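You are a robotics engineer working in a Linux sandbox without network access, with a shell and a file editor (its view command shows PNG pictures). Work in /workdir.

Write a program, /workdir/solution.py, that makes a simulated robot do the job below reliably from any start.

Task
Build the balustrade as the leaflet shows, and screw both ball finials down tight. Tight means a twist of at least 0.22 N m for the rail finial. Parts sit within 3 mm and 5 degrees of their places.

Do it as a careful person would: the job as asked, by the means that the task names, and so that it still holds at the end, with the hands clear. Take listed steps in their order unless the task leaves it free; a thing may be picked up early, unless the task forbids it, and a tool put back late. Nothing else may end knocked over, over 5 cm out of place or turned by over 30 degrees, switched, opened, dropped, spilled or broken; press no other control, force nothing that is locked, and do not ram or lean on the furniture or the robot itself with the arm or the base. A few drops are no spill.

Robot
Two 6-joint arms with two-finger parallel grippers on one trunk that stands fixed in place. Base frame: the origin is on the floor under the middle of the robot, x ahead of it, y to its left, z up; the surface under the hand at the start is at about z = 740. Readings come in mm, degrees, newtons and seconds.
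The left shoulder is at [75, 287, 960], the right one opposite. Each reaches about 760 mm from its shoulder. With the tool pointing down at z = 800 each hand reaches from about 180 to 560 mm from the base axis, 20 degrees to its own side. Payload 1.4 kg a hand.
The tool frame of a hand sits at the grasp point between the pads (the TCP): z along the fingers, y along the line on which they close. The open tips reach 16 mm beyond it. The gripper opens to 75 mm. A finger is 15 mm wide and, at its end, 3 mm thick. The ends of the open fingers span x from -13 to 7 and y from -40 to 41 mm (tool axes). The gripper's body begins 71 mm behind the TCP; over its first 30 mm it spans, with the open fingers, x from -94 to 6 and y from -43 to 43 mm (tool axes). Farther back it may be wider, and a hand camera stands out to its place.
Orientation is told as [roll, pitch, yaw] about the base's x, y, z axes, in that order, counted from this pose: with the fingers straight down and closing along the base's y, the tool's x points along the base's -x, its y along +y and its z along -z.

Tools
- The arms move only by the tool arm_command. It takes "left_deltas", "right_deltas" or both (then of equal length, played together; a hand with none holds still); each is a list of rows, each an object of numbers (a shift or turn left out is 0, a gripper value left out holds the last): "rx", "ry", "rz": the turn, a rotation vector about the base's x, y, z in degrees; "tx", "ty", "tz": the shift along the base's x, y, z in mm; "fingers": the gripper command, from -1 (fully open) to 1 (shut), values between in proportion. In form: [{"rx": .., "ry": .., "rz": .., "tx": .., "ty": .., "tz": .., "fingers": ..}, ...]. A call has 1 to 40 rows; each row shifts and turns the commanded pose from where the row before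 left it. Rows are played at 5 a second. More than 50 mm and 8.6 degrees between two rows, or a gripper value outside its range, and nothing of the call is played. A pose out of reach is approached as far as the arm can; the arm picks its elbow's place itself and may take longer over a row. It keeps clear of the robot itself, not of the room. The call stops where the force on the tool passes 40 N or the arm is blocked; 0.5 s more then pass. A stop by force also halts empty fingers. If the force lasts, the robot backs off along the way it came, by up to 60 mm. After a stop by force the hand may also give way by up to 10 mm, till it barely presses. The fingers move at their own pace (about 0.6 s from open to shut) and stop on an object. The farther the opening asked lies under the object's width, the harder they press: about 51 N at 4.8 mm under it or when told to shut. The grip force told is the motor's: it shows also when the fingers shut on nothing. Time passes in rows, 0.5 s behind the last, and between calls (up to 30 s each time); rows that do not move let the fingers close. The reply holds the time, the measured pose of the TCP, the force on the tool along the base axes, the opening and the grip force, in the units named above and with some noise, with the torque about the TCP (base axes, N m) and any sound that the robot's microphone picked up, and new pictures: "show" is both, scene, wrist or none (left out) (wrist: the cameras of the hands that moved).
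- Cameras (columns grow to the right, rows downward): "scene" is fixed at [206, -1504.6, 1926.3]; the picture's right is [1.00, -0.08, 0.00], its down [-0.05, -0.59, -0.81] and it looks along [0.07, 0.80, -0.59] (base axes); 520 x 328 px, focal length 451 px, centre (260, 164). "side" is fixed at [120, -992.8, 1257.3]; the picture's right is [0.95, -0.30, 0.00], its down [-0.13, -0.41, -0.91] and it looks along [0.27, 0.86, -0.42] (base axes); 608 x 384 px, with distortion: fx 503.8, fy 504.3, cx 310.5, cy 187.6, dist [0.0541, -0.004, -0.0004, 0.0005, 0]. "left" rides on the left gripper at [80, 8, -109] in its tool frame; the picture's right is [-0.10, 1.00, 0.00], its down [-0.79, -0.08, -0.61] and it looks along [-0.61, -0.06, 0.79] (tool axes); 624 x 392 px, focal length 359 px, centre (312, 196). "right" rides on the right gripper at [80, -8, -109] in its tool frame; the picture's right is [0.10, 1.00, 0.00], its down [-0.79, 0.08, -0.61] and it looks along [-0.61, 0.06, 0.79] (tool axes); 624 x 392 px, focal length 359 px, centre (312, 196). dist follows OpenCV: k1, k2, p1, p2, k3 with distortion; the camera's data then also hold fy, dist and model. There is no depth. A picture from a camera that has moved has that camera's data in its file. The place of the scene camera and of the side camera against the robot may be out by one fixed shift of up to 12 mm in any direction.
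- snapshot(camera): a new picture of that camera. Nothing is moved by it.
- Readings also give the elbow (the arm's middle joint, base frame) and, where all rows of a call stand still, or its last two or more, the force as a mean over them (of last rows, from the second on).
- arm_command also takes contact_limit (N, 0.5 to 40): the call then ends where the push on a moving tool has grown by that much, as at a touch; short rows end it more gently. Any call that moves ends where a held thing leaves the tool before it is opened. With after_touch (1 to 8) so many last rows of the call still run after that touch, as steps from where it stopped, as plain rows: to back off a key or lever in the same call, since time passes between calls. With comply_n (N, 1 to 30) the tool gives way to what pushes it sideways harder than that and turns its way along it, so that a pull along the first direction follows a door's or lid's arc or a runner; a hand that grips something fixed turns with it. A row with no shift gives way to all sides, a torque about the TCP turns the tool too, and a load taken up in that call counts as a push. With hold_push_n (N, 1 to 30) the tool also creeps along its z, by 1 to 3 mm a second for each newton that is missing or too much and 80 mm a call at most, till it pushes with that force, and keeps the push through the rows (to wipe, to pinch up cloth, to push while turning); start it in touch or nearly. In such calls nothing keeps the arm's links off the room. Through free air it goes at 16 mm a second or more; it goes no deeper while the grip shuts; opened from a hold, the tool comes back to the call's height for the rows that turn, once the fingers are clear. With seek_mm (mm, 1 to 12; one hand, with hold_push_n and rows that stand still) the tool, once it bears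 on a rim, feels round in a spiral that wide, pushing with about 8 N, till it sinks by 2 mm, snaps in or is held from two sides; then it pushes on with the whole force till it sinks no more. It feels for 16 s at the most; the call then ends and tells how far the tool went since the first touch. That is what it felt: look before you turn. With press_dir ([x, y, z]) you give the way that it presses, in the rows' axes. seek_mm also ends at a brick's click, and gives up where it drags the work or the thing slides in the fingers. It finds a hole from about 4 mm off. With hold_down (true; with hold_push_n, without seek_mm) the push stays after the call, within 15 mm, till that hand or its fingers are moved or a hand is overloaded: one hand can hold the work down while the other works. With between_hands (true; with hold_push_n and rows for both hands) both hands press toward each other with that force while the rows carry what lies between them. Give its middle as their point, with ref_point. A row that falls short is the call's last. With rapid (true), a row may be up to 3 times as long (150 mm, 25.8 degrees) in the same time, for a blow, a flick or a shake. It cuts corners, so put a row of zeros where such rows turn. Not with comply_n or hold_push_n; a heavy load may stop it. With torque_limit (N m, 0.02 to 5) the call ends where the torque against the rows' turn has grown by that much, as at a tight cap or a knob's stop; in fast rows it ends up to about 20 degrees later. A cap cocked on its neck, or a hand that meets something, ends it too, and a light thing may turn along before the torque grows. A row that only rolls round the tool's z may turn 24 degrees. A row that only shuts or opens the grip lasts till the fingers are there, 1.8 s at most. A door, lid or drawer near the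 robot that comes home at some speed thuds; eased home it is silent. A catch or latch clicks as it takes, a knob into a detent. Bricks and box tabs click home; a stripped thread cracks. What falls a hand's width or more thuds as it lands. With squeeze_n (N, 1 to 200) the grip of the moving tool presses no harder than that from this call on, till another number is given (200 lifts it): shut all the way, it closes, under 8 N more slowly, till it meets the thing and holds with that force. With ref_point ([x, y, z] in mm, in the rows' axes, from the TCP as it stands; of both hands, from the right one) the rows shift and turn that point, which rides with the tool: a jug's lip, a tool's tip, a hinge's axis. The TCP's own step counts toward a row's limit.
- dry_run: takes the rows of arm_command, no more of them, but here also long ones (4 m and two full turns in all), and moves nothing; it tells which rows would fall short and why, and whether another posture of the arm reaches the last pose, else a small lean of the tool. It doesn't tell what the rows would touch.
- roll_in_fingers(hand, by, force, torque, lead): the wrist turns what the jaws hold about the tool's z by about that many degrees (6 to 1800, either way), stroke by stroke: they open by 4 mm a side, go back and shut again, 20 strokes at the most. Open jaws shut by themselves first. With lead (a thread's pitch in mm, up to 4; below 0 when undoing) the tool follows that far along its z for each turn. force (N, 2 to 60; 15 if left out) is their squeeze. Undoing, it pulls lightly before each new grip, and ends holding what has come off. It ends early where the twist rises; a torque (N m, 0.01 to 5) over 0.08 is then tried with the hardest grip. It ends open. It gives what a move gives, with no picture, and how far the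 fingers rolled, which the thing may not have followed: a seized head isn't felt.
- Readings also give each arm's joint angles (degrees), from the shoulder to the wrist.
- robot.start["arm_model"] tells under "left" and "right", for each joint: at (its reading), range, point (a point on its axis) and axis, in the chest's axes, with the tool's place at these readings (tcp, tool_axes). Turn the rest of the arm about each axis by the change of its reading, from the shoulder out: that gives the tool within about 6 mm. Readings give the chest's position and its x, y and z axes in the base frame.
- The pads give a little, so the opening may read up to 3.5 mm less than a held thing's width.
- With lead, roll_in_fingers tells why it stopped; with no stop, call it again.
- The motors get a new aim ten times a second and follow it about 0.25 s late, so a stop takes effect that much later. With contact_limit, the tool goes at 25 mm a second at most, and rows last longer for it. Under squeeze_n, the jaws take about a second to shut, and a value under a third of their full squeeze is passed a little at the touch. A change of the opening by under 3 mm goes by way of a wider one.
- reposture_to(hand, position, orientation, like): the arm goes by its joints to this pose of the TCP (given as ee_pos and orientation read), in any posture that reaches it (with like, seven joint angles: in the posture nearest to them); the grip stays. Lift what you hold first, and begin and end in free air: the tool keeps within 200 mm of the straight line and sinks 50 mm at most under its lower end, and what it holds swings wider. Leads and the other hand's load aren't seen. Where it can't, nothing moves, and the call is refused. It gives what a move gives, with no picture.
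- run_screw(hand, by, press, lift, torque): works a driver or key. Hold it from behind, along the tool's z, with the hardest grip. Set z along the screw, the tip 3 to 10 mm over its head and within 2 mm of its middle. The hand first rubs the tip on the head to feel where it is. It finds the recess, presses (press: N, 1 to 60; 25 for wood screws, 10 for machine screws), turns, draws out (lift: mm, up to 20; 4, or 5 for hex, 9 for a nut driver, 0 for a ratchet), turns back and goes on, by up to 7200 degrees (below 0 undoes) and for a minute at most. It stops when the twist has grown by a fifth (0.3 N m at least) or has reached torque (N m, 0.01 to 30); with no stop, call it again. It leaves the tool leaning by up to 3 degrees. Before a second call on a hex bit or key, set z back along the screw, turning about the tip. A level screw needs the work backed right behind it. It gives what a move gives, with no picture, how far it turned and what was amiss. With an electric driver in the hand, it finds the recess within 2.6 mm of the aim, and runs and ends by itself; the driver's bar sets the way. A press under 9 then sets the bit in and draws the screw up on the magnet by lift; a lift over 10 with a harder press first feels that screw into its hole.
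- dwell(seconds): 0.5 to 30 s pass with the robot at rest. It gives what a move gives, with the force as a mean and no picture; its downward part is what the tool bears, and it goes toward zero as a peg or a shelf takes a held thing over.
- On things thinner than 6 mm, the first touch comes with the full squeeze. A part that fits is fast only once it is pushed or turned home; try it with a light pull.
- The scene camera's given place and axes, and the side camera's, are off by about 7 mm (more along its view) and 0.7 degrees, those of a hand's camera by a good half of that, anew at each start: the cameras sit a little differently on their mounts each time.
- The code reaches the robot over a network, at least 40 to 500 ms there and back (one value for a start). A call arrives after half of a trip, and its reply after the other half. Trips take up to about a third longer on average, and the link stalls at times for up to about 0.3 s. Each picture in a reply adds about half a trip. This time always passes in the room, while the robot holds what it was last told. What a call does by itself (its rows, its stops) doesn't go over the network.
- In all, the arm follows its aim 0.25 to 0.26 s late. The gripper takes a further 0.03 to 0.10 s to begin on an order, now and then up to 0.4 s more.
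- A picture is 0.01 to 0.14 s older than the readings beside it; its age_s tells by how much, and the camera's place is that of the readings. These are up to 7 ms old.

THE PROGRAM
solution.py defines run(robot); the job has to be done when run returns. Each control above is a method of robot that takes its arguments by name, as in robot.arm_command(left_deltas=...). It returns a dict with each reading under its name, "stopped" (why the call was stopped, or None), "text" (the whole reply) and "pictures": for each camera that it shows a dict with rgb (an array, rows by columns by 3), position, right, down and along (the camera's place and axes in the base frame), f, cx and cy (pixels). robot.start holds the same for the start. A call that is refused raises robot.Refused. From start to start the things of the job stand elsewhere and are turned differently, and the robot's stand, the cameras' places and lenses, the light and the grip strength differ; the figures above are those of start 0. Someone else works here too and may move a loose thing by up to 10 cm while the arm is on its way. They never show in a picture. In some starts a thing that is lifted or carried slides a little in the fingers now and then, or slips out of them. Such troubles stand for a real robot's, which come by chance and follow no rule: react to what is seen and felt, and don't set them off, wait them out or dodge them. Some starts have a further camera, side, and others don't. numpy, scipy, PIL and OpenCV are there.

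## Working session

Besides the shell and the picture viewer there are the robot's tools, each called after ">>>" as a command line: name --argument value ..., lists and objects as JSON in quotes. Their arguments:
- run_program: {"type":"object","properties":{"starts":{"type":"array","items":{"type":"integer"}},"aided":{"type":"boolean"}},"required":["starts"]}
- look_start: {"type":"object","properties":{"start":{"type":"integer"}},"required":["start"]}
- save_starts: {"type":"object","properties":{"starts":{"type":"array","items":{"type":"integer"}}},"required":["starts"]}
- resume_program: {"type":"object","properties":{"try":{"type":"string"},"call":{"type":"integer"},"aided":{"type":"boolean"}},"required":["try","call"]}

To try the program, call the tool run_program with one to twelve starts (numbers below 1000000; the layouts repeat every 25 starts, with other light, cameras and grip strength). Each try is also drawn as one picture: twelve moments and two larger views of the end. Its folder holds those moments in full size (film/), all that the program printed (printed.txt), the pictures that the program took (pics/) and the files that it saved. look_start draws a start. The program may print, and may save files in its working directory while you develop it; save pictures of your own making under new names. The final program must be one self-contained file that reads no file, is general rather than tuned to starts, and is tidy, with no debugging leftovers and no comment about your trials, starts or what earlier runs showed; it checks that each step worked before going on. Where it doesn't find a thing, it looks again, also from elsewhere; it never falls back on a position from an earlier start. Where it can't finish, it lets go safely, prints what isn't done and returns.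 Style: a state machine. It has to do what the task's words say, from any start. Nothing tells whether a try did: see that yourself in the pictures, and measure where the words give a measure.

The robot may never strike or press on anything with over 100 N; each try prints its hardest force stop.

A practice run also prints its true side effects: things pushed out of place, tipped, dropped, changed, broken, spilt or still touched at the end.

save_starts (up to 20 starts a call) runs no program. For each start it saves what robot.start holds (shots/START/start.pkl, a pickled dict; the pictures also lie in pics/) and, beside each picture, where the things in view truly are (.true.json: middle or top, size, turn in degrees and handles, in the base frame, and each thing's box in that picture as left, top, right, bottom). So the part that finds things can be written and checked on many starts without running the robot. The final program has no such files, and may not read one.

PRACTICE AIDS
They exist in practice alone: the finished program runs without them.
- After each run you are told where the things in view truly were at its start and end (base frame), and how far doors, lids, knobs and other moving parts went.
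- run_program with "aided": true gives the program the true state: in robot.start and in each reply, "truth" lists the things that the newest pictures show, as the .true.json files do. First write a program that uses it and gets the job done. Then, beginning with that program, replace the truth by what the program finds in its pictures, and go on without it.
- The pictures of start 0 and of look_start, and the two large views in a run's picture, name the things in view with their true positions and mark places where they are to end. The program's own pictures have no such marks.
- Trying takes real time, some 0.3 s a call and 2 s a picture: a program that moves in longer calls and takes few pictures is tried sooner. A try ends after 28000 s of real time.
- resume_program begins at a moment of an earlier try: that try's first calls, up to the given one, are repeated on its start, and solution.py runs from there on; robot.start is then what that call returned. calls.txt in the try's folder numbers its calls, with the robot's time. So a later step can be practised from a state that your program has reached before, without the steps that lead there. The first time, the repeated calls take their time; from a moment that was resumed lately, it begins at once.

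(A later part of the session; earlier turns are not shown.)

```bash
cd /workdir && cat train.py
```

```text
"""train.py Finder|Gauge out minutes lr [from] ; env DATA (globs), BOOST (dict), PROCS, QUANT (step as share of a layer's spread)"""
from nn import *
import multiprocessing as mp,collections
N=globals()[sys.argv[1]];out,mins,lr=sys.argv[2],float(sys.argv[3]),float(sys.argv[4]);Q=float(os.environ.get('QUANT',0));SIZE=N.size();split=N.split
D=N.data(sorted(f[:-3] for g in os.environ.get('DATA','lab/*.ix').split() for f in glob.glob(g)));print(len(D.I),'items',SIZE,'weights',flush=True)
sh=np.frombuffer(mp.RawArray('f',4*SIZE),f4).reshape(4,SIZE);V,M,S,EMA=sh;steps=mp.RawValue('i',0);lock=mp.Lock()
if len(sys.argv)>5: V[:]=np.load(sys.argv[5])
else: N.init(V)
EMA[:]=V;t0=time.time()
def ortho(A):
    T=A.shape[0]<A.shape[1];A=(A.T if T else A)/(np.linalg.norm(A)+1e-12)
    for _ in range(5): B=A.T@A;A=3.4445*A+A@(-4.775*B+2.0315*B@B)
    return A.T if T else A
def quantised(v):
    v=v.copy()
    for k,(w,b) in split(v).items(): s=w.std()*Q*(.15 if k in('stem','out') else .5 if len(w)==1 else 1);w[:]=np.round(w/s)*s
    return v
def work(n):
    os.nice(10);r=np.random.default_rng([n,int(t0)]);W=V.copy();net=N(W);st=collections.defaultdict(lambda:np.zeros(2));last=time.time();U=np.zeros(SIZE,f4);gn=None
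    while (t:=(time.time()-t0)/60/mins)<1:
        W[:]=quantised(V) if Q else V;net.refresh();net.g[:]=0;net.batch(D,r,t,st);g=net.g;a=float(np.linalg.norm(g));gn=gn or a
        if not np.isfinite(a): continue
        g/=max(a/1.5,gn);gn=.98*gn+.02*min(a,3*gn)
        with lock:
            steps.value+=1;k=steps.value;M[:]=.9*M+.1*g;S[:]=.99*S+.01*g*g
        rate=lr*min(k/100,(1-t)+.005);U[:]=.9*M+.1*g;A=split(U/(np.sqrt(S/(1-.99**k))+1e-9));P=split(V)
        for key,(w,b) in split(U).items():
            b[:]=.5*A[key][1]
            if key=='out': w[:]=.25*A[key][0]
            else: w[:]=ortho(w.reshape(-1,w.shape[2])).reshape(w.shape)*(.2*max(w.shape[0]*w.shape[1],w.shape[2])**.5)+.04*P[key][0]
        with lock: V[:]-=rate*U;EMA[:]+=.01*(V-EMA)
        if n==0 and time.time()-last>max(59,mins*4-2):
            last=time.time();print('%.0f min step %d'%(t*mins,k),*('%s %.4f'%(a,b[0]/b[1]) for a,b in st.items()),flush=True);st.clear();np.save(out,V if Q else EMA)
ps=[mp.get_context('fork').Process(target=work,args=(n,)) for n in range(int(os.environ.get('PROCS',2)))]
[p.start() for p in ps];[p.join() for p in ps];np.save(out,V if Q else EMA);print('done',steps.value)
```

```bash
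cd /workdir && ls -la net; ls lab/*.ix | wc -l; (BOOST="{'014_':3,'015_':3}" PROCS=1 nohup python3 train.py Gauge net/g3.npy 35 0.003 net/g2.npy > net/g3.log 2>&1 &) ; (BOOST="{'014_':3,'015_':3}" PROCS=1 nohup python3 train.py Finder net/f3.npy 35 0.003 net/f2.npy > net/f3.log 2>&1 &); sleep 5; cat src/10_geometry.py src/20_kinematics.py src/30_arm.py
```

```text
total 7996
drwxr-xr-x  2 agent agent    4096 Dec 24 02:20 .
drwxr-xr-x 11 agent agent    4096 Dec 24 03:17 ..
-rw-r--r--  1 agent agent  967616 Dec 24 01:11 f1.npy
-rw-r--r--  1 agent agent     960 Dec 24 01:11 f1.txt
-rw-r--r--  1 agent agent     961 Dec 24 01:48 f2.log
-rw-r--r--  1 agent agent  967616 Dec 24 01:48 f2.npy
lrwxrwxrwx  1 agent agent       6 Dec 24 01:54 finder.npy -> f2.npy
-rw-r--r--  1 agent agent       5 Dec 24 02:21 finder.q
-rw-r--r--  1 agent agent  999680 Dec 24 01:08 g1.npy
-rw-r--r--  1 agent agent    1140 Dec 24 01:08 g1.txt
-rw-r--r--  1 agent agent    1149 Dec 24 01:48 g2.log
-rw-r--r--  1 agent agent  999680 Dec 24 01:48 g2.npy
lrwxrwxrwx  1 agent agent       6 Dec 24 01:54 gauge.npy -> g2.npy
-rw-r--r--  1 agent agent       5 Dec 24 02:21 gauge.q
-rw-r--r--  1 agent agent 1397056 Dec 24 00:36 r1.npy
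-rw-r--r--  1 agent agent    1874 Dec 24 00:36 r1.txt
-rw-r--r--  1 agent agent 1397056 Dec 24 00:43 x1.npy
-rw-r--r--  1 agent agent 1397056 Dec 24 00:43 x2.npy
43
import base64
import lzma
import struct
from contextlib import suppress
from dataclasses import dataclass, field, replace
from enum import Enum, auto

import cv2
import numpy as np
from scipy.optimize import linear_sum_assignment
from scipy.spatial import cKDTree
from scipy.spatial.transform import Rotation

cv2.setNumThreads(1)


class Trouble(Exception):
    """A step did not work; the state machine decides what to do next."""


class NoWay(Trouble):
    """No clear way was found, and nothing has moved."""


# ---------------------------------------------------------------- geometry

EX, EY, UP = np.eye(3)
FLAT = EX + EY
TABLE_Z, BOARD_Z = 740.0, 755.0
TOOL_DOWN = np.diag([-1.0, 1.0, -1.0])


def norm(v):
    return np.linalg.norm(v, axis=-1)


def unit(v):
    return v / np.maximum(norm(v), 1e-9)[..., None]


def angle_between(a, b):
    return np.degrees(np.arccos(np.clip(np.sum(unit(a) * unit(b), -1), -1, 1)))


def heading(v):
    return np.degrees(np.arctan2(v[..., 1], v[..., 0]))


def unit_at(degrees):
    return np.stack([np.cos(np.radians(degrees)), np.sin(np.radians(degrees))], -1)


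def turn(vector):
    return Rotation.from_rotvec(np.radians(vector)).as_matrix()


def turn_vector(matrix):
    return np.degrees(Rotation.from_matrix(matrix).as_rotvec())


def about(axis, degrees):
    """Turns about coordinate axis 0, 1 or 2, for any array of angles."""
    c, s = np.cos(np.radians(degrees)), np.sin(np.radians(degrees))
    i, j = (axis + 1) % 3, (axis + 2) % 3
    matrix = np.zeros(np.shape(degrees) + (3, 3))
    matrix[..., axis, axis] = 1
    matrix[..., i, i] = matrix[..., j, j] = c
    matrix[..., j, i], matrix[..., i, j] = s, -s
    return matrix


def apply(matrix, v):
    return (matrix @ np.asarray(v, float)[..., None])[..., 0]


def inverse(matrix):
    return np.swapaxes(matrix, -1, -2)


def turn_onto(axis, start=UP):
    """The smallest turn that takes one direction to another."""
    across = np.cross(start, axis)
    return turn(angle_between(start, axis) * (unit(across) if norm(across) > 1e-6 else EX))


def riding(lever):
    """How a point at the end of a lever moves as the lever's root shifts (mm) and turns (degrees)."""
    return np.c_[np.eye(3), np.radians(np.cross(lever, np.eye(3)))]


def tool_axes(azimuth, lean):
    """Fingers down, leaning so that they point ahead along the azimuth."""
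    return about(2, azimuth) @ about(1, -np.asarray(lean, float)) @ TOOL_DOWN


@dataclass
class Solid:
    """A box whose upright edges are rounded; a cylinder where the radius fills it."""
    centre: np.ndarray
    half: tuple
    radius: float = 0.0
    axes: np.ndarray = field(default_factory=lambda: np.eye(3))

    def distance(self, points):
        d = np.abs((points - self.centre) @ self.axes) - self.half
        x, y, z = d[..., 0] + self.radius, d[..., 1] + self.radius, d[..., 2]
        side = np.hypot(np.maximum(x, 0), np.maximum(y, 0)) + np.minimum(np.maximum(x, y), 0) - self.radius
        return np.hypot(np.maximum(side, 0), np.maximum(z, 0)) + np.minimum(np.maximum(side, z), 0)


def cylinder(centre, radius, height, axis=UP):
    return Solid(np.asarray(centre, float), (radius, radius, height / 2), radius, turn_onto(axis))


def clearance(balls, solids, enough=40.0):
    """Least distance to the solids for each set of balls (x, y, z, radius); capped at `enough`."""
    x, y, z, radii = np.moveaxis(balls, -1, 0).reshape(4, -1).astype(np.float32)
    least, reach = np.full(len(radii), enough, np.float32), radii + np.float32(enough)
    for solid in solids:
        middle, half = solid.centre.tolist(), (np.abs(solid.axes) @ solid.half).tolist()
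        near = np.flatnonzero(np.abs(z - middle[2]) < half[2] + reach)
        for axis, values in ((1, y), (0, x)):
            near = near[np.abs(values[near] - middle[axis]) < half[axis] + reach[near]]
        if len(near):
            least[near] = np.minimum(least[near], solid.distance(np.c_[x[near], y[near], z[near]]) - radii[near])
    return least.reshape(balls.shape[:-1]).min(-1).astype(float)


# ---------------------------------------------------------------- the arms' build

SIDES = {"left": 1, "right": -1}
JOINT_AXES = (2, 1, 1, 1, 0, 2)
LINKS = np.array([[20, 0, 0], [0, 0, 264], [245, 0, 60], [0, 0, -74], [0, 0, 0], [-44, 0, -166.3]])
JOINT_LOW = np.array([-148.0, -88, -58, -178, -88, -118])
JOINT_HIGH = np.array([148.0, 118, 85, -2, 88, 118])
# Degrees by which a joint trails its command, against its motion and one-sidedly: unloaded, and per N m of load.
FRICTION = np.array([[0.42, 0.35, 0.15, 0.74, 0.82, 0.87], [0, 0.12, 0.16, 0.47, 0.95, 0]])
SAG = np.array([[0, 0.09, -0.08, -0.06, 0.03, 0], [0, -0.02, -0.02, 0.09, -0.42, 0]])
LASH = np.array([-0.15, -0.05, -0.03, -0.06, -0.16, -0.2])
STIFFNESS = np.array([1.4, 1.4, 1.4, 0.175, 0.175, 0.175])  # N m per degree
CAMERA_AXES = Rotation.from_matrix([[-0.0974, -0.787, -0.6093], [0.9953, -0.0772, -0.0595],
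                                    [-0.0002, -0.6121, 0.7908]]).as_matrix()
CAMERA_PLACE = np.array([80.0, 7.9, -109.9])
FULL_GAP = 75.0
TRUEST_POSE = np.array([0.0, 30, -7, -23, 0, 0])            # where the tool's place is read without error

# Balls (x, y, z, radius) that fill a hand, in tool axes; a finger's y counts from its inner face.
FINGER_BALLS = np.array(
    [[x, thick / 2, z, max(thick / 2, 2.5)]
     for z, back, thick, count in [(13.5, -2, 3, 2), (8, -7, 4, 3), (1, -13, 5, 3), (-7, -17, 6, 3), (-16, -22, 8, 3),
                                   (-28, -30, 13, 3), (-42, -46, 19, 3), (-58, -94, 24, 5)]
     for x in np.linspace(back + max(thick / 2, 2.5), 7.5 - max(thick / 2, 2.5), count)])
PALM_BALLS = np.array(
    [[x, y, -78, 12] for x in (-84, -64, -44, -24, -4) for y in (-33, -11, 11, 33)]
    + [[-44, 0, z, 31] for z in (-105, -135, -165)] + [[-78, 0, -98, 20]]
    + [[x, x / 11, -123, 8] for x in (-5, 10, 25, 40, 55)] + [[87, 8, -121, 21]], float)
ROBOT_BODY = [Solid(np.array([-20.0, 0, 862]), (175, 425, 38)), cylinder([-120, 0, 1300], 45, 800),
              cylinder([60, 300, 950], 55, 130), cylinder([60, -300, 950], 55, 130)]


class Build:
    """One arm's kinematics, with the errors of its joint readings, its camera's mount and its stand."""

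    # joint offsets, camera shift and turn, stand shift and turn, joint flex per N m, offsets that pass with the posture
    USUAL = np.r_[0, 0.05, 0.1, 0, 0, 0.5, np.zeros(10), -0.9, 0, 0, 0.04, 0.08, 0.37, 0.62, np.zeros(7)]
    SPREAD = np.r_[0.45, 0.35, 0.3, 2.7, 1.6, 2, 3, 2.2, 4, 0.3, 0.3, 0.3, 0.8, 0.8, 0.6, 0.15, 0.3, 1e-3,
                   1e-3, 0.01, 0.02, 0.08, 0.08, 1e-3, 0.09, 0.08, 0.08, 0.13, 0.13, 0.15]

    def __init__(self, side, errors=USUAL):
        self.side, self.errors, self.offsets = side, errors, errors[:6]
        mirror = np.diag([1.0, side, 1.0])
        self.camera_place = mirror @ CAMERA_PLACE + errors[6:9]
        self.camera_axes = mirror @ CAMERA_AXES @ np.diag([side, 1.0, 1.0]) @ turn(errors[9:12])
        self.root, self.root_axes = np.array([60.0, 300.0 * side, 960.0]), np.eye(3)
        ideal = self.chain(TRUEST_POSE)[0][6]
        self.root_axes = turn(errors[15:18])
        self.root = self.root + ideal - self.tool(TRUEST_POSE)[0] + errors[12:15]
        self.offsets = errors[:6] + errors[24:]

    def chain(self, angles):
        """Places and axes of the six joints and of the tool, for true joint angles."""
        place, axes = np.broadcast_to(self.root, angles.shape[:-1] + (3,)), self.root_axes
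        places, frames = [place], []
        for j in range(6):
            axes = axes @ about(JOINT_AXES[j], angles[..., j])
            place = place + axes @ LINKS[j]
            places.append(place)
            frames.append(axes)
        return places, frames + [axes @ TOOL_DOWN]

    def burden(self, joints):
        """The torque (N m) that the arm's own weight puts on each joint."""
        places, frames = self.chain(joints)
        weights = [((places[1] + places[2]) / 2, 1.47), ((places[2] + places[3]) / 2, 0.98),
                   ((places[3] + places[4]) / 2, 0.47), (places[4] - 20 * frames[4][..., 2], 0.4),
                   (places[6] + frames[6] @ [-44, 0, -100], 0.7)]
        torque = np.zeros(joints.shape)
        for j in range(1, 5):
            lever = sum(mass * (place - places[j]) for place, mass in weights[j - 1:])
            axis = frames[j][..., JOINT_AXES[j]]
            torque[..., j] = 9.81e-3 * (lever[..., 0] * axis[..., 1] - lever[..., 1] * axis[..., 0])
        return torque

    def misreading(self, joints, way=0.0):
        """True minus read joint angles: a fixed offset, bending under the arm's weight, and backlash."""
        return self.offsets + self.errors[18:24] * self.burden(joints) + LASH * way

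    def tool(self, joints, way=0.0):
        places, frames = self.chain(joints + self.misreading(joints, way))
        return places[6], frames[6]

    def camera(self, joints, way=0.0):
        place, axes = self.tool(joints, way)
        return place + axes @ self.camera_place, axes @ self.camera_axes

    def slopes(self, joints):
        """How the tool and the camera shift (mm) and turn (degrees) with each of the errors."""
        builds = [self] + [Build(self.side, self.errors + nudge) for nudge in 1e-3 * np.eye(len(self.errors))]
        place, axes = map(np.array, zip(*[build.tool(joints) for build in builds]))
        eye = place + apply(axes, [build.camera_place for build in builds])
        eye_axes = axes @ [build.camera_axes for build in builds]
        return [1e3 * np.c_[p[1:] - p[0], turn_vector(a[1:] @ a[0].T)].T for p, a in ((place, axes), (eye, eye_axes))]

    def solve(self, place, axes):
        """The joint readings that put the tool at a pose; NaN where it is out of reach."""
        wrist = (place - 44 * axes[..., 0] - 166.3 * axes[..., 2] - self.root) @ self.root_axes
        yaw = heading(wrist)
        m = about(2, -yaw) @ self.root_axes.T @ axes @ TOOL_DOWN
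        pitch = np.arctan2(m[..., 0, 2], m[..., 2, 2])
        out = np.hypot(wrist[..., 0], wrist[..., 1]) - 20 + 74 * np.sin(pitch)
        up = wrist[..., 2] + 74 * np.cos(pitch)
        span, upper, fore = np.hypot(out, up), 264.0, np.hypot(245, 60)
        with np.errstate(invalid="ignore"):
            shoulder = np.arctan2(out, up) - np.arccos((upper ** 2 + span ** 2 - fore ** 2) / (2 * upper * span))
            elbow = np.arccos((span ** 2 - upper ** 2 - fore ** 2) / (2 * upper * fore)) - np.arctan2(245, 60)
        angles = np.degrees(np.stack([np.radians(yaw), shoulder, elbow, pitch - shoulder - elbow,
                                      np.arcsin(np.clip(-m[..., 1, 2], -1, 1)),
                                      np.arctan2(m[..., 1, 0], m[..., 1, 1])], -1))
        return angles - self.misreading(angles)

    def jacobian(self, joints):
        """Tool motion (m and rad) per radian of each joint."""
        places, frames = self.chain(joints)
        axes = np.array([frames[j][:, JOINT_AXES[j]] for j in range(6)])
        return np.vstack([np.cross(axes, places[6] - np.array(places[:6])).T / 1000, axes.T])

    def balls(self, joints, gap, load=()):
        """Balls that fill the hand, its load and the arm, for each row of joints; the fingers come first."""
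        places, frames = self.chain(joints + self.misreading(joints))
        finger = FINGER_BALLS + [0, gap / 2, 0, 0]
        hand = np.vstack([finger, finger * [1, -1, 1, 1], PALM_BALLS * [1, self.side, 1, 1], np.reshape(load, (-1, 4))])
        arm = [(places[4] + 55 * frames[3][..., 0], 38), (places[4] + 30 * frames[3][..., 2], 36), (places[3], 40)]
        arm += [(places[3] + share * (places[2] - places[3]), 38) for share in (0.2, 0.4, 0.6, 0.8, 1.0)]
        centres = np.concatenate([places[6][:, None] + hand[:, :3] @ inverse(frames[6]),
                                  np.stack([centre for centre, _ in arm], 1)], 1)
        radii = np.r_[hand[:, 3], [radius for _, radius in arm]]
        return np.concatenate([centres, np.broadcast_to(radii[:, None], centres.shape[:2] + (1,))], -1)


def joint_room(joints):
    """Degrees to the nearest end of a joint's range; negative out of reach."""
    return np.nan_to_num(np.minimum(joints - JOINT_LOW, JOINT_HIGH - joints).min(-1), nan=-99.0)


IDEAL = {name: Build(side, 0 * Build.USUAL) for name, side in SIDES.items()}


def read_joints(reply, name):
    """Joint readings in this program's convention, sharpened by the finer reading of the tool's place."""
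    q, side = reply[name + "_joint angles"], SIDES[name]
    joints = np.array([-side * q[0], q[1], q[3] - 90, q[4] - 90, side * (q[5] - 90), side * q[6]])
    jacobian = IDEAL[name].jacobian(joints)[:3] * np.radians(1000)
    miss = reply[name + "_ee_pos"] - IDEAL[name].tool(joints)[0]
    return joints + jacobian.T @ np.linalg.solve(jacobian @ jacobian.T + 9 * np.eye(3), miss)


# ---------------------------------------------------------------- moving an arm

RANDOM = np.random.default_rng(0)
OPEN, SHUT = -1.0, 1.0


def fingers_for(gap):
    return float(np.clip(1 - 2 * gap / FULL_GAP, OPEN, SHUT))


@dataclass(eq=False)
class View:
    """A hand camera's picture, with the joint readings it was taken at."""
    arm: "Arm"
    rgb: np.ndarray
    focal: float
    joints: np.ndarray
    way: np.ndarray
    surfaces: np.ndarray = None
    slopes: dict = None

    def camera(self):
        return self.arm.build.camera(self.joints, self.way)

    def lens(self, shrink=1):
        rows, columns = np.array(self.rgb.shape[:2]) / shrink
        return np.array([[self.focal / shrink, 0, (columns - 1) / 2], [0, self.focal / shrink, (rows - 1) / 2], [0, 0, 1]])

    def shows(self, ray, margin):
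        """Whether a direction in the camera's axes lies in the picture, by this many pixels."""
        return (np.abs(ray[:2]) * self.focal < (self.lens()[:2, 2] - margin) * ray[2]).all()

    def bareness(self):
        """For each cell of the picture, how surely it shows the bench or its furniture."""
        return self.surfaces[..., 1:5].sum(2)

    def bare_at(self, point):
        """Whether the picture shows nothing but bench where a thing at this point would appear."""
        place, axes = self.camera()
        seen = (point - place) @ axes
        pixels = (seen + 4 * np.vstack([EX, EY, -EX, -EY])) @ self.lens(4).T
        cells = np.clip(np.round(pixels[:, 1::-1] / pixels[:, 2:]), 0, np.array(self.surfaces.shape[:2]) - 1)
        return self.shows(seen, 15) and self.bareness()[tuple(cells.astype(int).T)].min() > 0.7


class Arm:
    """Plans in joint space, and leads the soft joints by as much as their friction holds them back."""

    def __init__(self, robot, name):
        self.robot, self.name, self.build = robot, name, Build(SIDES[name])
        self.other = None
        self.held = None        # the part in the fingers, in tool axes
        self.weight = 0.0       # N that the arm bears of it
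        self.shunned = []       # postures in which something has gone wrong
        self.way, self.trim = np.zeros(6), np.zeros(6)
        self.read(robot.start)
        self.command, self.goal = self.joints.copy(), self.joints.copy()

    def read(self, reply):
        self.joints, self.gap = read_joints(reply, self.name), reply[self.name + "_finger_gap"]

    def note(self, reply):
        self.read(reply)
        self.other.read(reply)
        return reply

    def load(self):
        return self.held.balls() if self.held else ()

    def leaning(self):
        """The side of its backlash on which each joint rests."""
        return np.clip((self.command - self.joints) / 0.5, -1, 1)

    def pose(self):
        return self.build.tool(self.joints, self.leaning())

    def aimed_pose(self):
        return self.build.tool(self.goal)

    def picture(self):
        shot = self.play([self.command], show="wrist")["pictures"][self.name]
        return View(self, shot["rgb"], shot["f"], self.joints, self.leaning())

    def anchor(self):
        """Commands the pose the arm is in, after a call that left the commanded pose unknown."""
        place, axes = IDEAL[self.name].tool(self.joints)
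        self.command, self.goal, self.trim = self.joints.copy(), self.joints.copy(), np.zeros(6)
        with suppress(self.robot.Refused):
            self.note(self.robot.reposture_to(
                hand=self.name, position=place.tolist(),
                orientation=Rotation.from_matrix(axes @ TOOL_DOWN).as_euler("xyz", degrees=True).tolist()))

    def play(self, commands, fingers=None, rest=0, **options):
        """Sends joint commands as rows of tool motion."""
        path = np.vstack([self.command, commands])
        places, axes = IDEAL[self.name].tool(path)
        counts = 1 + np.maximum(norm(np.diff(places, axis=0)) / 46, norm(turn_vector(axes[1:] @ inverse(axes[:-1]))) / 8)
        path = np.vstack([path[0]] + [np.linspace(a, b, int(n) + 1)[1:] for a, b, n in zip(path, path[1:], counts)])
        path = np.vstack([path] + [path[-1]] * rest)
        places, axes = IDEAL[self.name].tool(path)
        steps = np.c_[np.diff(places, axis=0), turn_vector(axes[1:] @ inverse(axes[:-1]))]
        rows = [dict(zip(("tx", "ty", "tz", "rx", "ry", "rz"), step)) for step in steps.tolist()]
        if fingers is not None:
            rows[0]["fingers"] = float(fingers)
        for first in range(0, len(rows), 40):
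            reply = self.note(self.robot.arm_command(**{self.name + "_deltas": rows[first:first + 40]}, **options))
            self.command = path[min(first + 40, len(rows))]
            if reply["stopped"] or "out of reach" in reply["text"]:
                self.shunned.append(self.goal)
                self.anchor()
                raise Trouble(f"the {self.name} arm was held up: {reply['stopped'] or 'out of reach'}")
        return reply

    def follow(self, goals, push=0.0, **options):
        """Takes the joints through these readings; `push` is a force (N) for the tool to press with."""
        if joint_room(goals).min() < -2:
            raise NoWay(f"the {self.name} arm cannot go that way")
        force, commands = push + self.weight * UP, []
        for goal, burden in zip(goals, self.build.burden(goals)):
            self.way = np.where(np.abs(goal - self.goal) > 0.03, np.sign(goal - self.goal), self.way)
            self.goal = goal
            extra = self.build.jacobian(goal)[:3].T @ force / STIFFNESS if force.any() else 0
            lag = (FRICTION[0] + FRICTION[1] * np.abs(burden)) * self.way + SAG[0] + SAG[1] * burden
            commands.append(goal + lag + self.trim + extra)
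        return self.play(np.clip(commands, JOINT_LOW - [0, 0, 6, 0, 0, 0], JOINT_HIGH), **options)

    def slide(self, place, axes=None, step=12.0, **options):
        """A straight move of the tool, `step` mm a row."""
        start, start_axes = self.aimed_pose()
        twist = np.zeros(3) if axes is None else turn_vector(axes @ start_axes.T)
        shares = np.linspace(0, 1, 2 + int(max(norm(place - start) / step, norm(twist) / 4)))[1:, None]
        return self.follow(self.build.solve(start + shares * (place - start), turn(shares * twist) @ start_axes), **options)

    def settle(self, place, axes, back, tolerance=1.0, tries=4):
        """Comes in from `back` again and again, with the command trimmed each time, until the tool rests on the spot."""
        goal = self.build.solve(place, axes)
        run_up = goal - self.build.solve(place + back, axes)
        way = np.where(run_up < 0, -1.0, 1.0)
        swing = way * np.maximum(0.8 - np.abs(run_up), 0)
        path = (goal - np.outer([1, 1, 1, 0.75, 0.5, 0.25, 0.1, 0], run_up)
                - np.outer([0, 1, 1, 0.5, 0, 0, 0, 0], swing))
        along = unit(back)
        for attempt in range(tries):
            self.follow(path, rest=1)
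            miss = self.pose()[0] - place
            if norm(miss - miss @ along * along) < tolerance and abs(miss @ along) < 2 * tolerance:
                break
            if attempt + 1 < tries:
                self.trim = np.clip(self.trim + (0.7 if attempt == 0 else 0.5) * self.shortfall(), -5, 5)
        return miss

    def shortfall(self):
        return self.goal - self.joints - LASH * self.leaning()

    def grip(self, fingers, **options):
        self.play([self.command], fingers=fingers, **options)
        return self.gap

    def open_to(self, gap):
        return self.grip(fingers_for(gap))

    def relax(self, **options):
        """Takes the pose that the arm is in as its goal, so that it presses on nothing."""
        self.way, self.trim = np.zeros(6), np.zeros(6)
        self.goal = self.joints.copy()
        self.follow(self.goal[None], **options)

    def body(self):
        return self.build.balls(self.joints[None], self.gap, self.load())[0]

    def room(self, joints, solids, gap=None):
        """Clearance of the arm from the solids, the robot's body and the other arm, for each row of joints."""
        balls = self.build.balls(joints, self.gap if gap is None else gap, self.load())
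        return np.minimum(clearance(balls, solids + ROBOT_BODY), self.room_from_other(balls))

    def room_from_other(self, balls):
        least, theirs = np.full(len(balls), 100.0), self.other.body()
        near = np.flatnonzero((norm(balls[:, -8:, None, :3] - theirs[-8:, :3]).min((1, 2)) < 520))
        for size in np.unique(np.ceil(theirs[:, 3] / 14)) if len(near) else ():
            group = theirs[np.ceil(theirs[:, 3] / 14) == size]
            apart = cKDTree(group[:, :3]).query(balls[near, :, :3], distance_upper_bound=150)[0]
            least[near] = np.minimum(least[near], (apart - balls[near, :, 3]).min(1) - group[:, 3].max() - 5)
        return least

    def travel(self, goal, solids, margin=25.0, gap=None, **options):
        """Moves through free air to a goal in joint space, along the shortest clear curve of many tried."""
        if joint_room(goal) < 0:
            raise NoWay(f"the {self.name} arm does not reach there")
        start, count = self.goal, 900
        options["fingers"] = None if gap is None else fingers_for(gap)
        s = np.linspace(0, 1, 41)[:, None]
        weights = np.c_[(1 - s) ** 3, 3 * s * (1 - s) ** 2, 3 * s * s * (1 - s), s ** 3]
        bend = (RANDOM.normal(size=(count, 1, 6)) + 0.7 * RANDOM.normal(size=(count, 2, 6))) * [14, 18, 18, 22, 18, 24]
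        bend = (bend + [0, -14, -16, 10, 0, 0]) * np.linspace(0, 1.8, count)[:, None, None]
        shares = RANDOM.uniform([-0.1, 0.5], [0.5, 1.1], (count, 2))[..., None]
        shares[0, :, 0] = 1 / 3, 2 / 3
        inner = np.clip(start + shares * (goal - start) + bend, JOINT_LOW + 2, JOINT_HIGH - 2)
        curves = weights @ np.concatenate([np.tile(start, (count, 1, 1)), inner, np.tile(goal, (count, 1, 1))], 1)
        ends = self.room(np.array([start, goal]), solids, gap) - 1
        for batch in np.split(curves, [1, 10] + list(range(40, count, 60))):
            places = self.build.chain(batch)[0][6]
            gone = np.c_[np.zeros(len(batch)), np.cumsum(norm(np.diff(places, axis=1)), axis=1)]
            needed = np.minimum(margin, np.minimum(ends[0] + 0.25 * gone, ends[1] + 0.25 * (gone[:, -1:] - gone)))
            clear = (self.room(batch.reshape(-1, 6), solids, gap).reshape(gone.shape) >= needed).all(1)
            if clear.any():
                return self.run_along(batch[np.argmin(np.where(clear, gone[:, -1], np.inf))], **options)
        raise NoWay(f"the {self.name} arm finds no clear way")

    def run_along(self, curve, speed=1.0, **options):
        places, axes = self.build.tool(curve)
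        rows = np.max([norm(np.diff(places, axis=0)) / 42, norm(turn_vector(axes[1:] @ inverse(axes[:-1]))) / 7.3,
                       np.abs(np.diff(curve, axis=0)).max(1) / 8], axis=0) / speed
        rows *= 1 + np.maximum(-38 - curve[1:, 2], 0) / 14     # a stretched elbow magnifies the force reading
        rows = np.r_[0, np.cumsum(rows + 1e-6)]
        t = np.linspace(0, 1, int(1.2 * rows[-1]) + 3)[1:]
        eased = (0.6 * t + 0.4 * t * t * (3 - 2 * t)) * rows[-1]
        self.trim = np.zeros(6)
        return self.follow(np.column_stack([np.interp(eased, rows, joint) for joint in curve.T]), **options)

    def viewpoints(self, target, distances, spots, solids, margin=25.0):
        """Clear poses from which the camera has the target at one of these spots (tangents off its axis)."""
        radial = heading(target - self.build.root)
        azimuth, lean, distance, spot = (grid.ravel() for grid in np.meshgrid(
            radial + np.arange(-100, 101, 12.5), np.arange(-20, 71, 10), distances, np.arange(len(spots))))
        axes = tool_axes(azimuth, lean)
        sight = apply(axes @ self.build.camera_axes, unit(np.c_[spots, np.ones(len(spots))])[spot])
        eye = target - sight * distance[:, None]
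        joints = self.build.solve(eye - axes @ self.build.camera_place, axes)
        keep = np.flatnonzero(joint_room(joints) > 5)
        keep = keep[self.room(joints[keep], solids, 0) > margin]
        return joints[keep], eye[keep]
```

```bash
cd /workdir && cat src/40_parts.py src/60_chart.py
```

```text
# ---------------------------------------------------------------- the parts and their seats

@dataclass(frozen=True)
class Shape:
    count: int
    radius: float       # half the width at which it is gripped
    height: float
    holds: tuple        # heights over its middle at which the fingers may take it
    reversible: bool    # fits either way up
    weight: float       # N


SHAPES = {
    "cover": Shape(2, 25.0, 18, (-0.5,), False, 0.5),
    "rod": Shape(3, 6.0, 164, (-30, -15, 0, 20, 45), True, 0.5),
    "sleeve": Shape(2, 11.5, 46, (0, 12), True, 0.3),
    "cup": Shape(1, 19.0, 30, (-5, -2), False, 0.5),
    "urn": Shape(1, 23.0, 62, (4.5,), False, 1.0),
    "bead": Shape(2, 19.5, 33, (0,), True, 0.5),
    "rail": Shape(1, 18.0, 18, (1, 4), False, 5.0),
    "collar": Shape(2, 17.5, 12, (2.5,), True, 0.3),
    "finial": Shape(2, 17.7, 46, (5.3,), False, 0.8),
}
ROUND_KINDS = ("cover", "sleeve", "cup", "bead", "urn", "collar", "finial")
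POST_X, HOLE_X, RAIL_LENGTH = 125.0, 60.0, 304.0
BEAM_TOP, ROD_TOP, SHOULDER, STUD_TOP = 40.0, 179.0, 167.0, 209.0    # over the table
BASE_FEATURES = ([("hole", np.array([x, 0, BEAM_TOP])) for x in (-HOLE_X, 0, HOLE_X)]
                 + [(kind, np.array([x, 0, z])) for kind, z in (("shoulder", SHOULDER), ("stud", STUD_TOP))
                    for x in (-POST_X, POST_X)])


@dataclass(eq=False)
class Seat:
    """A part's place: how far along the base, and how high its middle, over the table."""
    step: int
    kind: str
    x: float
    z: float
    top: float          # the part has to come in from over this height
    filled: bool = False
    tight: bool = False

    @property
    def hover(self):
        """Height of the part's middle while it waits to go in."""
        return self.top + SHAPES[self.kind].height / 2 + 22

    @property
    def entry(self):
        """Height of the part's middle as it meets the close fit."""
        return (SHOULDER if self.kind == "cover" else self.top) + SHAPES[self.kind].height / 2


def leaflet_seats():
    posts, outer = (-POST_X, POST_X), (-HOLE_X, HOLE_X)
    return ([Seat(2, "cover", x, 49, STUD_TOP) for x in posts]
            + [Seat(3, "rod", x, ROD_TOP - 82, BEAM_TOP) for x in (0, *outer)]
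            + [Seat(4, "cup", 0, 55, ROD_TOP)] + [Seat(4, "sleeve", x, 63, ROD_TOP) for x in outer]
            + [Seat(5, "urn", 0, 101, ROD_TOP)] + [Seat(5, "bead", x, 102.5, ROD_TOP) for x in outer]
            + [Seat(6, "rail", 0, 176, STUD_TOP)]
            + [Seat(7, "collar", x, 191, STUD_TOP) for x in posts]
            + [Seat(8, "finial", x, 220, STUD_TOP) for x in posts])


@dataclass(eq=False)
class Part:
    """A part at a pose: z runs along its bore, and x along the rail."""
    kind: str
    centre: np.ndarray
    axes: np.ndarray
    marks: tuple = ()

    @property
    def shape(self):
        return SHAPES[self.kind]

    @property
    def tilt(self):
        return angle_between(self.axes[:, 2], UP)

    def turned(self, matrix):
        return replace(self, axes=self.axes @ matrix)

    def landmarks(self):
        """What the eye sees of it: kind, place and axis of each feature."""
        x, _, z = self.axes.T
        if self.kind == "rod":
            return [("tip", self.centre + end * self.shape.height / 2 * z, end * z) for end in (1, -1)]
        if self.kind == "rail":
            return [("eye", self.centre + end * POST_X * x + self.shape.height / 2 * z, -end * x) for end in (-1, 1)]
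        return [(self.kind, self.centre, z)]

    def solid(self):
        shape = self.shape
        if self.kind == "rail":
            return Solid(self.centre, (RAIL_LENGTH / 2, shape.radius, shape.height / 2), 0, self.axes)
        return Solid(self.centre, (shape.radius, shape.radius, shape.height / 2), shape.radius, self.axes)

    def balls(self):
        """Balls that roughly fill it."""
        shape = self.shape
        if self.kind == "rail":
            inside, radius = [[x, y, 0] for x in np.linspace(-143, 143, 14) for y in (-9, 9)], 11
        elif shape.height > 1.5 * shape.radius:
            radius, end = shape.radius, max(shape.height / 2 - shape.radius, 0)
            inside = np.outer(np.linspace(-end, end, 2 + int(end / 7)), UP)
        else:
            radius = shape.height / 2
            inside = about(2, np.arange(0, 360, 45)) @ [shape.radius - radius, 0, 0]
        return np.c_[self.centre + inside @ self.axes.T, np.full(len(inside), radius)]


@dataclass
class Base:
    """The balustrade's base, standing at x, y and turned by yaw."""
    pose: np.ndarray

    @property
    def axes(self):
        return about(2, self.pose[2])

    def point(self, x, z):
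        return np.r_[self.pose[:2], TABLE_Z] + self.axes @ [x, 0, z]

    def seated(self, seat):
        return Part(seat.kind, self.point(seat.x, seat.z), self.axes)

    def footing(self):
        return ([Solid(self.point(0, 24), (158, 27, 16), 0, self.axes)]
                + [Solid(self.point(x, 4), (32, 65, 4), 0, self.axes) for x in (-POST_X, POST_X)])

    def posts(self):
        return [cylinder(self.point(x, top / 2), radius, top)
                for x in (-POST_X, POST_X) for radius, top in ((12, SHOULDER), (4.5, STUD_TOP))]


# ---------------------------------------------------------------- where things are

def standing_levels(kind):
    """Heights at which a sighted thing is found when it stands upright."""
    if kind in ROUND_KINDS:
        return [floor + SHAPES[kind].height / 2 for floor in (TABLE_Z, BOARD_Z)]
    return [TABLE_Z + offset[2] for feature, offset in BASE_FEATURES if feature == kind][:1]


@dataclass(eq=False)
class Mark:
    """A point that is followed from picture to picture. In a hand, its place and axis count in tool axes."""
    kind: str
    carrier: Arm = None
    credit: float = 0.0
    seen: int = -1          # number of the last picture that showed it
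    levelled: bool = False
    spread: np.ndarray = field(default_factory=lambda: np.zeros((3, 3)))
    top: np.ndarray = field(default_factory=lambda: np.zeros(3))

    def vote(self, axis, sense, weight):
        self.spread = 0.9 * self.spread + weight * np.outer(axis, axis)
        self.top = 0.9 * self.top + weight * sense * axis

    def axis(self):
        axis = np.linalg.eigh(self.spread)[1][:, 2]
        return axis * np.copysign(1, axis @ self.top)


class Chart:
    """A Kalman filter over both arms' build errors and all marks. The base is one mark: x, y and yaw."""

    def __init__(self, arms):
        self.arms, self.marks, self.pictures = arms, [], 0
        self.rough, self.started = True, 0      # whether this is a first pass, and how many marks were started
        self.postures = {arm: np.zeros(6) for arm in arms}
        self.state = np.tile(Build.USUAL, 2)
        self.doubt = np.diag(np.tile(Build.SPREAD, 2) ** 2)
        self.rebuild()

    def slot(self, owner):
        if isinstance(owner, Arm):
            return len(Build.USUAL) * self.arms.index(owner) + np.arange(len(Build.USUAL))
        return 2 * len(Build.USUAL) + 3 * self.marks.index(owner) + np.arange(3)

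    def value(self, mark):
        return self.state[self.slot(mark)]

    def place(self, mark):
        if mark.carrier is None:
            return self.value(mark)
        place, axes = mark.carrier.pose()
        return place + axes @ self.value(mark)

    def sigma(self, mark):
        return np.sqrt(np.diag(self.doubt)[self.slot(mark)])

    def of(self, *kinds):
        """Marks outside the hands, the most trusted first."""
        return sorted((m for m in self.marks if m.kind in kinds and m.carrier is None), key=lambda m: (-m.credit, -m.seen))

    def add(self, mark, value, sigma):
        self.marks.append(mark)
        self.started += 1
        self.state, self.doubt = np.r_[self.state, value], np.pad(self.doubt, (0, 3))
        self.doubt[self.slot(mark), self.slot(mark)] = np.square(sigma)
        return mark

    def loosen(self, marks, shift, twist=(0, 0, 0), pivot=np.zeros(3)):
        """The marks may have moved as one body: by this much along each axis, and by this much about the pivot."""
        moves = [riding(self.value(mark) - pivot) for mark in marks]
        moves = np.vstack([np.vstack([move[:2] * [1, 1, 0, 0, 0, 1], np.eye(6)[5]]) if mark.kind == "base" else move
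                           for mark, move in zip(marks, moves)]) * np.r_[shift, twist]
        slots = np.ravel([self.slot(mark) for mark in marks])
        self.doubt[np.ix_(slots, slots)] += moves @ moves.T

    def drop(self, *marks):
        for mark in marks:
            if mark in self.marks:
                keep = np.setdiff1d(np.arange(len(self.state)), self.slot(mark))
                self.state, self.doubt = self.state[keep], self.doubt[np.ix_(keep, keep)]
                self.marks.remove(mark)

    def features(self):
        """All that a picture may show: (mark, kind, offset on the base)."""
        return [(mark, kind, offset) for mark in self.marks
                for kind, offset in (BASE_FEATURES if mark.kind == "base" else [(mark.kind, None)])]

    def expected(self, view):
        """Rays and angular sizes of the features that should be in the picture."""
        place, axes = view.camera()
        seen = [((Base(self.value(mark)).point(offset[0], offset[2]) if mark.kind == "base" else self.place(mark)) - place) @ axes
                for mark, _, offset in self.features()]
        return [(unit(v), SPANS[kind] / norm(v)) for v, (_, kind, _) in zip(seen, self.features())
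                if view.shows(v, 0) and 50 < norm(v) < 450]

    def linearise(self, view, state, pairs):
        """Misses (across the ray, and in log distance), their slopes and their noise for (sighting, feature) pairs."""
        builds = {arm: Build(arm.build.side, state[self.slot(arm)]) for arm in view.slopes}
        eye, eye_axes = builds[view.arm].camera(view.joints, view.way)
        hands = {arm: build.tool(arm.joints, arm.leaning()) for arm, build in builds.items() if arm.held}
        misses, slopes, noises = [], [], []
        for sighting, (mark, _, offset) in pairs:
            slot, moves = self.slot(mark), np.zeros((3, len(state)))
            point, moves[:, slot] = state[slot], np.eye(3)
            if mark.kind == "base":
                lever = about(2, point[2]) @ offset
                point, moves[:, slot[2]] = np.r_[point[:2], TABLE_Z] + lever, riding(lever)[:, 5]
            elif mark.carrier:
                hand, moves[:, slot] = hands[mark.carrier]
                point = hand + moves[:, slot] @ point
                moves[:, self.slot(mark.carrier)] = riding(point - hand) @ view.slopes[mark.carrier][0]
            moves[:, self.slot(view.arm)] -= riding(point - eye) @ view.slopes[view.arm][1]
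            seen = (point - eye) @ eye_axes
            across, distance = turn_onto(sighting.ray)[:, :2].T, norm(seen)
            misses.append(np.r_[-across @ seen / distance, np.log(sighting.distance / distance)])
            slopes.append(np.vstack([across - np.outer(across @ seen, seen) / distance ** 2, seen / distance]) @ eye_axes.T @ moves / distance)
            bearing = np.hypot(sighting.blur * SPANS[sighting.kind], 0.25) / sighting.distance
            noises.append([bearing, bearing, 0.015 + 0.8 * sighting.blur])
        return np.ravel(misses), np.vstack(slopes), np.ravel(noises) ** 2

    def pair_up(self, view, sightings):
        """The likeliest set of pairs: each match narrows down where the other things should appear."""
        pairs = [(s, feature) for s in sightings for feature in self.features() if feature[1] == s.kind]
        if not pairs:
            return []
        misses, slopes, noises = self.linearise(view, self.state, pairs)
        every = np.arange(len(pairs))

        def gains(misses, spread):
            blocks, each = spread.reshape(len(pairs), 3, -1, 3)[every, :, every], misses.reshape(-1, 3)
            surprise = np.sum(each * np.linalg.solve(blocks, each[..., None])[..., 0], 1)
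            return np.where(np.abs(each).max(1) < 0.5, -0.5 * (surprise + np.linalg.slogdet(blocks + 1e-12 * np.eye(3))[1]) - 1, -1)

        def follow_from(first, misses, spread):
            chosen, total, free = [], 0.0, np.ones(len(pairs), bool)
            while (gain := gains(misses, spread)[first]) > 0 and free[first]:
                chosen, total = chosen + [pairs[first]], total + gain
                free &= [s is not pairs[first][0] and (f[0] is not pairs[first][1][0] or f[2] is not pairs[first][1][2]) for s, f in pairs]
                rows = 3 * first + np.arange(3)
                pull = np.linalg.solve(spread[np.ix_(rows, rows)], spread[rows]).T
                misses, spread = misses - pull @ misses[rows], spread - pull @ spread[rows] + np.diag(np.isin(np.arange(len(misses)), rows))
                first = np.argmax(np.where(free, gains(misses, spread), -9))
            return total, chosen

        spread = slopes @ self.doubt @ slopes.T + 2 * np.diag(noises)
        return max((follow_from(first, misses, spread) for first in np.argsort(-gains(misses, spread))[:6]),
                   key=lambda outcome: outcome[0])[1]

    def absorb(self, view, sightings):
        """Takes in a picture: corrects builds and marks, starts new marks and discredits those that are gone."""
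        self.pictures += 1
        postures = {arm: arm.joints for arm in self.arms if arm.held} | {view.arm: view.joints}
        self.age(postures)
        view.slopes = {arm: arm.build.slopes(joints) for arm, joints in postures.items()}
        pairs = self.pair_up(view, sightings)
        place, axes = view.camera()
        for sighting in sightings:
            point = place + axes @ sighting.ray * sighting.distance
            if (sighting.quality > 0.5 and all(sighting is not paired for paired, _ in pairs) and sighting.distance < 800
                    and abs(point[2] - 860) < 135 + 0.12 * sighting.distance and norm(point[:2]) < 950
                    and not any(mark.carrier and mark.kind == sighting.kind and norm(self.place(mark) - point) < 45
                                for mark in self.marks)):
                mark = self.add(Mark(sighting.kind), point, 100)
                pairs.append((sighting, (mark, mark.kind, None)))
        if pairs:
            self.correct(view, pairs)
        axes = view.camera()[1]
        for sighting, (mark, _, _) in pairs:
            mark.credit, mark.seen = min(mark.credit + sighting.quality, 3.0), self.pictures
            axis = axes @ sighting.axis @ (mark.carrier.pose()[1] if mark.carrier else np.eye(3))
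            mark.vote(axis, sighting.sense, sighting.quality * (0.03 / sighting.blur) ** 2)
            self.level(mark)
        self.rebuild()
        self.discredit(view, sightings)
        self.find_base()

    def age(self, postures):
        """All drifts a little from picture to picture, and an arm's passing offsets fade as it moves."""
        for arm, joints in postures.items():
            slot, kept = self.slot(arm)[24:], 0.93 * np.exp(-np.abs(joints - self.postures[arm]).max() / 20)
            self.postures[arm] = joints
            self.state[slot] *= kept
            self.doubt[slot] *= kept
            self.doubt[:, slot] *= kept
            self.doubt[slot, slot] += (1 - kept ** 2) * Build.SPREAD[24:] ** 2
        drifts = [[0.08, 0.08, 0.02 if mark.levelled or mark.kind == "base" else 0.08] for mark in self.marks]
        self.doubt += np.diag(np.r_[np.tile(0.008 * Build.SPREAD, 2), np.ravel(drifts)] ** 2)
        self.rebuild()

    def rebuild(self):
        for arm in self.arms:
            arm.build = Build(arm.build.side, self.state[self.slot(arm)])

    def correct(self, view, pairs):
        state = self.state
        for round_ in range(3):
            misses, slopes, noises = self.linearise(view, state, pairs)
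            if round_:
                noises = noises * np.repeat(np.maximum(1, np.sum((misses ** 2 / noises).reshape(-1, 3), 1) / 5), 3)
            gain = np.linalg.solve(slopes @ self.doubt @ slopes.T + np.diag(noises), slopes @ self.doubt).T
            state = self.state + gain @ (misses + slopes @ (state - self.state))
        doubt = self.doubt - gain @ slopes @ self.doubt
        self.state, self.doubt = state, (doubt + doubt.T) / 2
        self.rebuild()

    def level(self, mark):
        """Pins an upright thing's height, once only one of its usual heights fits."""
        if self.rough or mark.levelled or mark.carrier or (mark.kind in ROUND_KINDS and abs(mark.axis()[2]) < 0.985):
            return
        slot = self.slot(mark)[2]
        height, sigma = self.state[slot], self.sigma(mark)[2]
        fitting = [z for z in standing_levels(mark.kind) if abs(z - height) < 2.5 * sigma + 1]
        if len(fitting) == 1 and (sigma < 2 or mark.kind not in ROUND_KINDS):
            gain = self.doubt[slot] / (sigma ** 2 + 0.1)
            self.state, self.doubt = self.state + gain * (fitting[0] - height), self.doubt - np.outer(gain, self.doubt[slot])
            mark.levelled = True

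    def discredit(self, view, sightings):
        """A mark loses credit where the picture shows bare furniture, or another thing, in its place."""
        place, axes = view.camera()
        for mark in self.of(*SPANS):
            point = self.value(mark)
            seen = (point - place) @ axes
            if mark.seen == self.pictures or not view.shows(seen, 15) or norm(seen) > 600:
                continue
            bare = view.bare_at(point - 10 * mark.axis() * (mark.kind in ("tip", "stud", "shoulder")))
            taken = any(norm(np.cross(seen, s.ray)) < 0.7 * SPANS[mark.kind] and s.quality > 0.7
                        and abs(s.distance - norm(seen)) < 0.15 * norm(seen) for s in sightings)
            if self.sigma(mark).max() < 12 + 0.02 * norm(seen) and (bare or taken):
                mark.credit -= min(1.6, 350 / norm(seen)) * (1 if bare else 0.6)
                if mark.credit <= 0:
                    self.drop(mark)

    def find_base(self):
        """Joins stray holes, shoulders and studs into a base, which replaces an earlier one."""
        strays, old = self.of("hole", "shoulder", "stud"), self.of("base")
        if len(strays) < 3:
            return
        points = np.array([self.value(mark)[:2] for mark in strays])
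        guesses = np.array([(i, offset[0]) for i, mark in enumerate(strays) for kind, offset in BASE_FEATURES if kind == mark.kind])
        index, along = guesses[:, 0].astype(int), guesses[:, 1]
        a, b = np.nonzero((along[:, None] > along) & (index[:, None] != index))
        ways = unit(points[index[a]] - points[index[b]])
        centres = (points[index[a]] + points[index[b]] - ways * (along[a] + along[b])[:, None]) / 2
        fits = norm(centres[:, None] + ways[:, None] * along[:, None] - points[index]) < 9
        scores = fits @ [min(strays[i].credit, 1.5) for i in index] * fits[np.arange(len(a)), a]
        if len(a) and scores.max() > 2.6 and all(self.pictures > mark.seen for mark in old):
            best = scores.argmax()
            yaw = self.value(old[0])[2] if old else 0
            yaw += (heading(ways[best]) - yaw + 90) % 180 - 90
            if not old or max(strays[i].seen for i in index[fits[best]]) == self.pictures:
                sigma = 3 + 2 * min(self.sigma(strays[i]).max() for i in index[fits[best]])
                self.drop(*old, *strays)
                self.add(Mark("base", credit=3.0, seen=self.pictures), np.r_[centres[best], yaw], [sigma, sigma, 4])

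    def start_over(self):
        """Keeps the estimates as first guesses only, so that pictures taken before calibration can be taken in anew."""
        self.rough = False
        self.drop(*[mark for mark in self.marks if mark.credit < 1.2])
        self.doubt = np.diag(np.r_[np.tile(Build.SPREAD, 2), np.full(3 * len(self.marks), 8.0)] ** 2)
        for mark in self.marks:
            mark.credit = 0.1
        self.rebuild()
```

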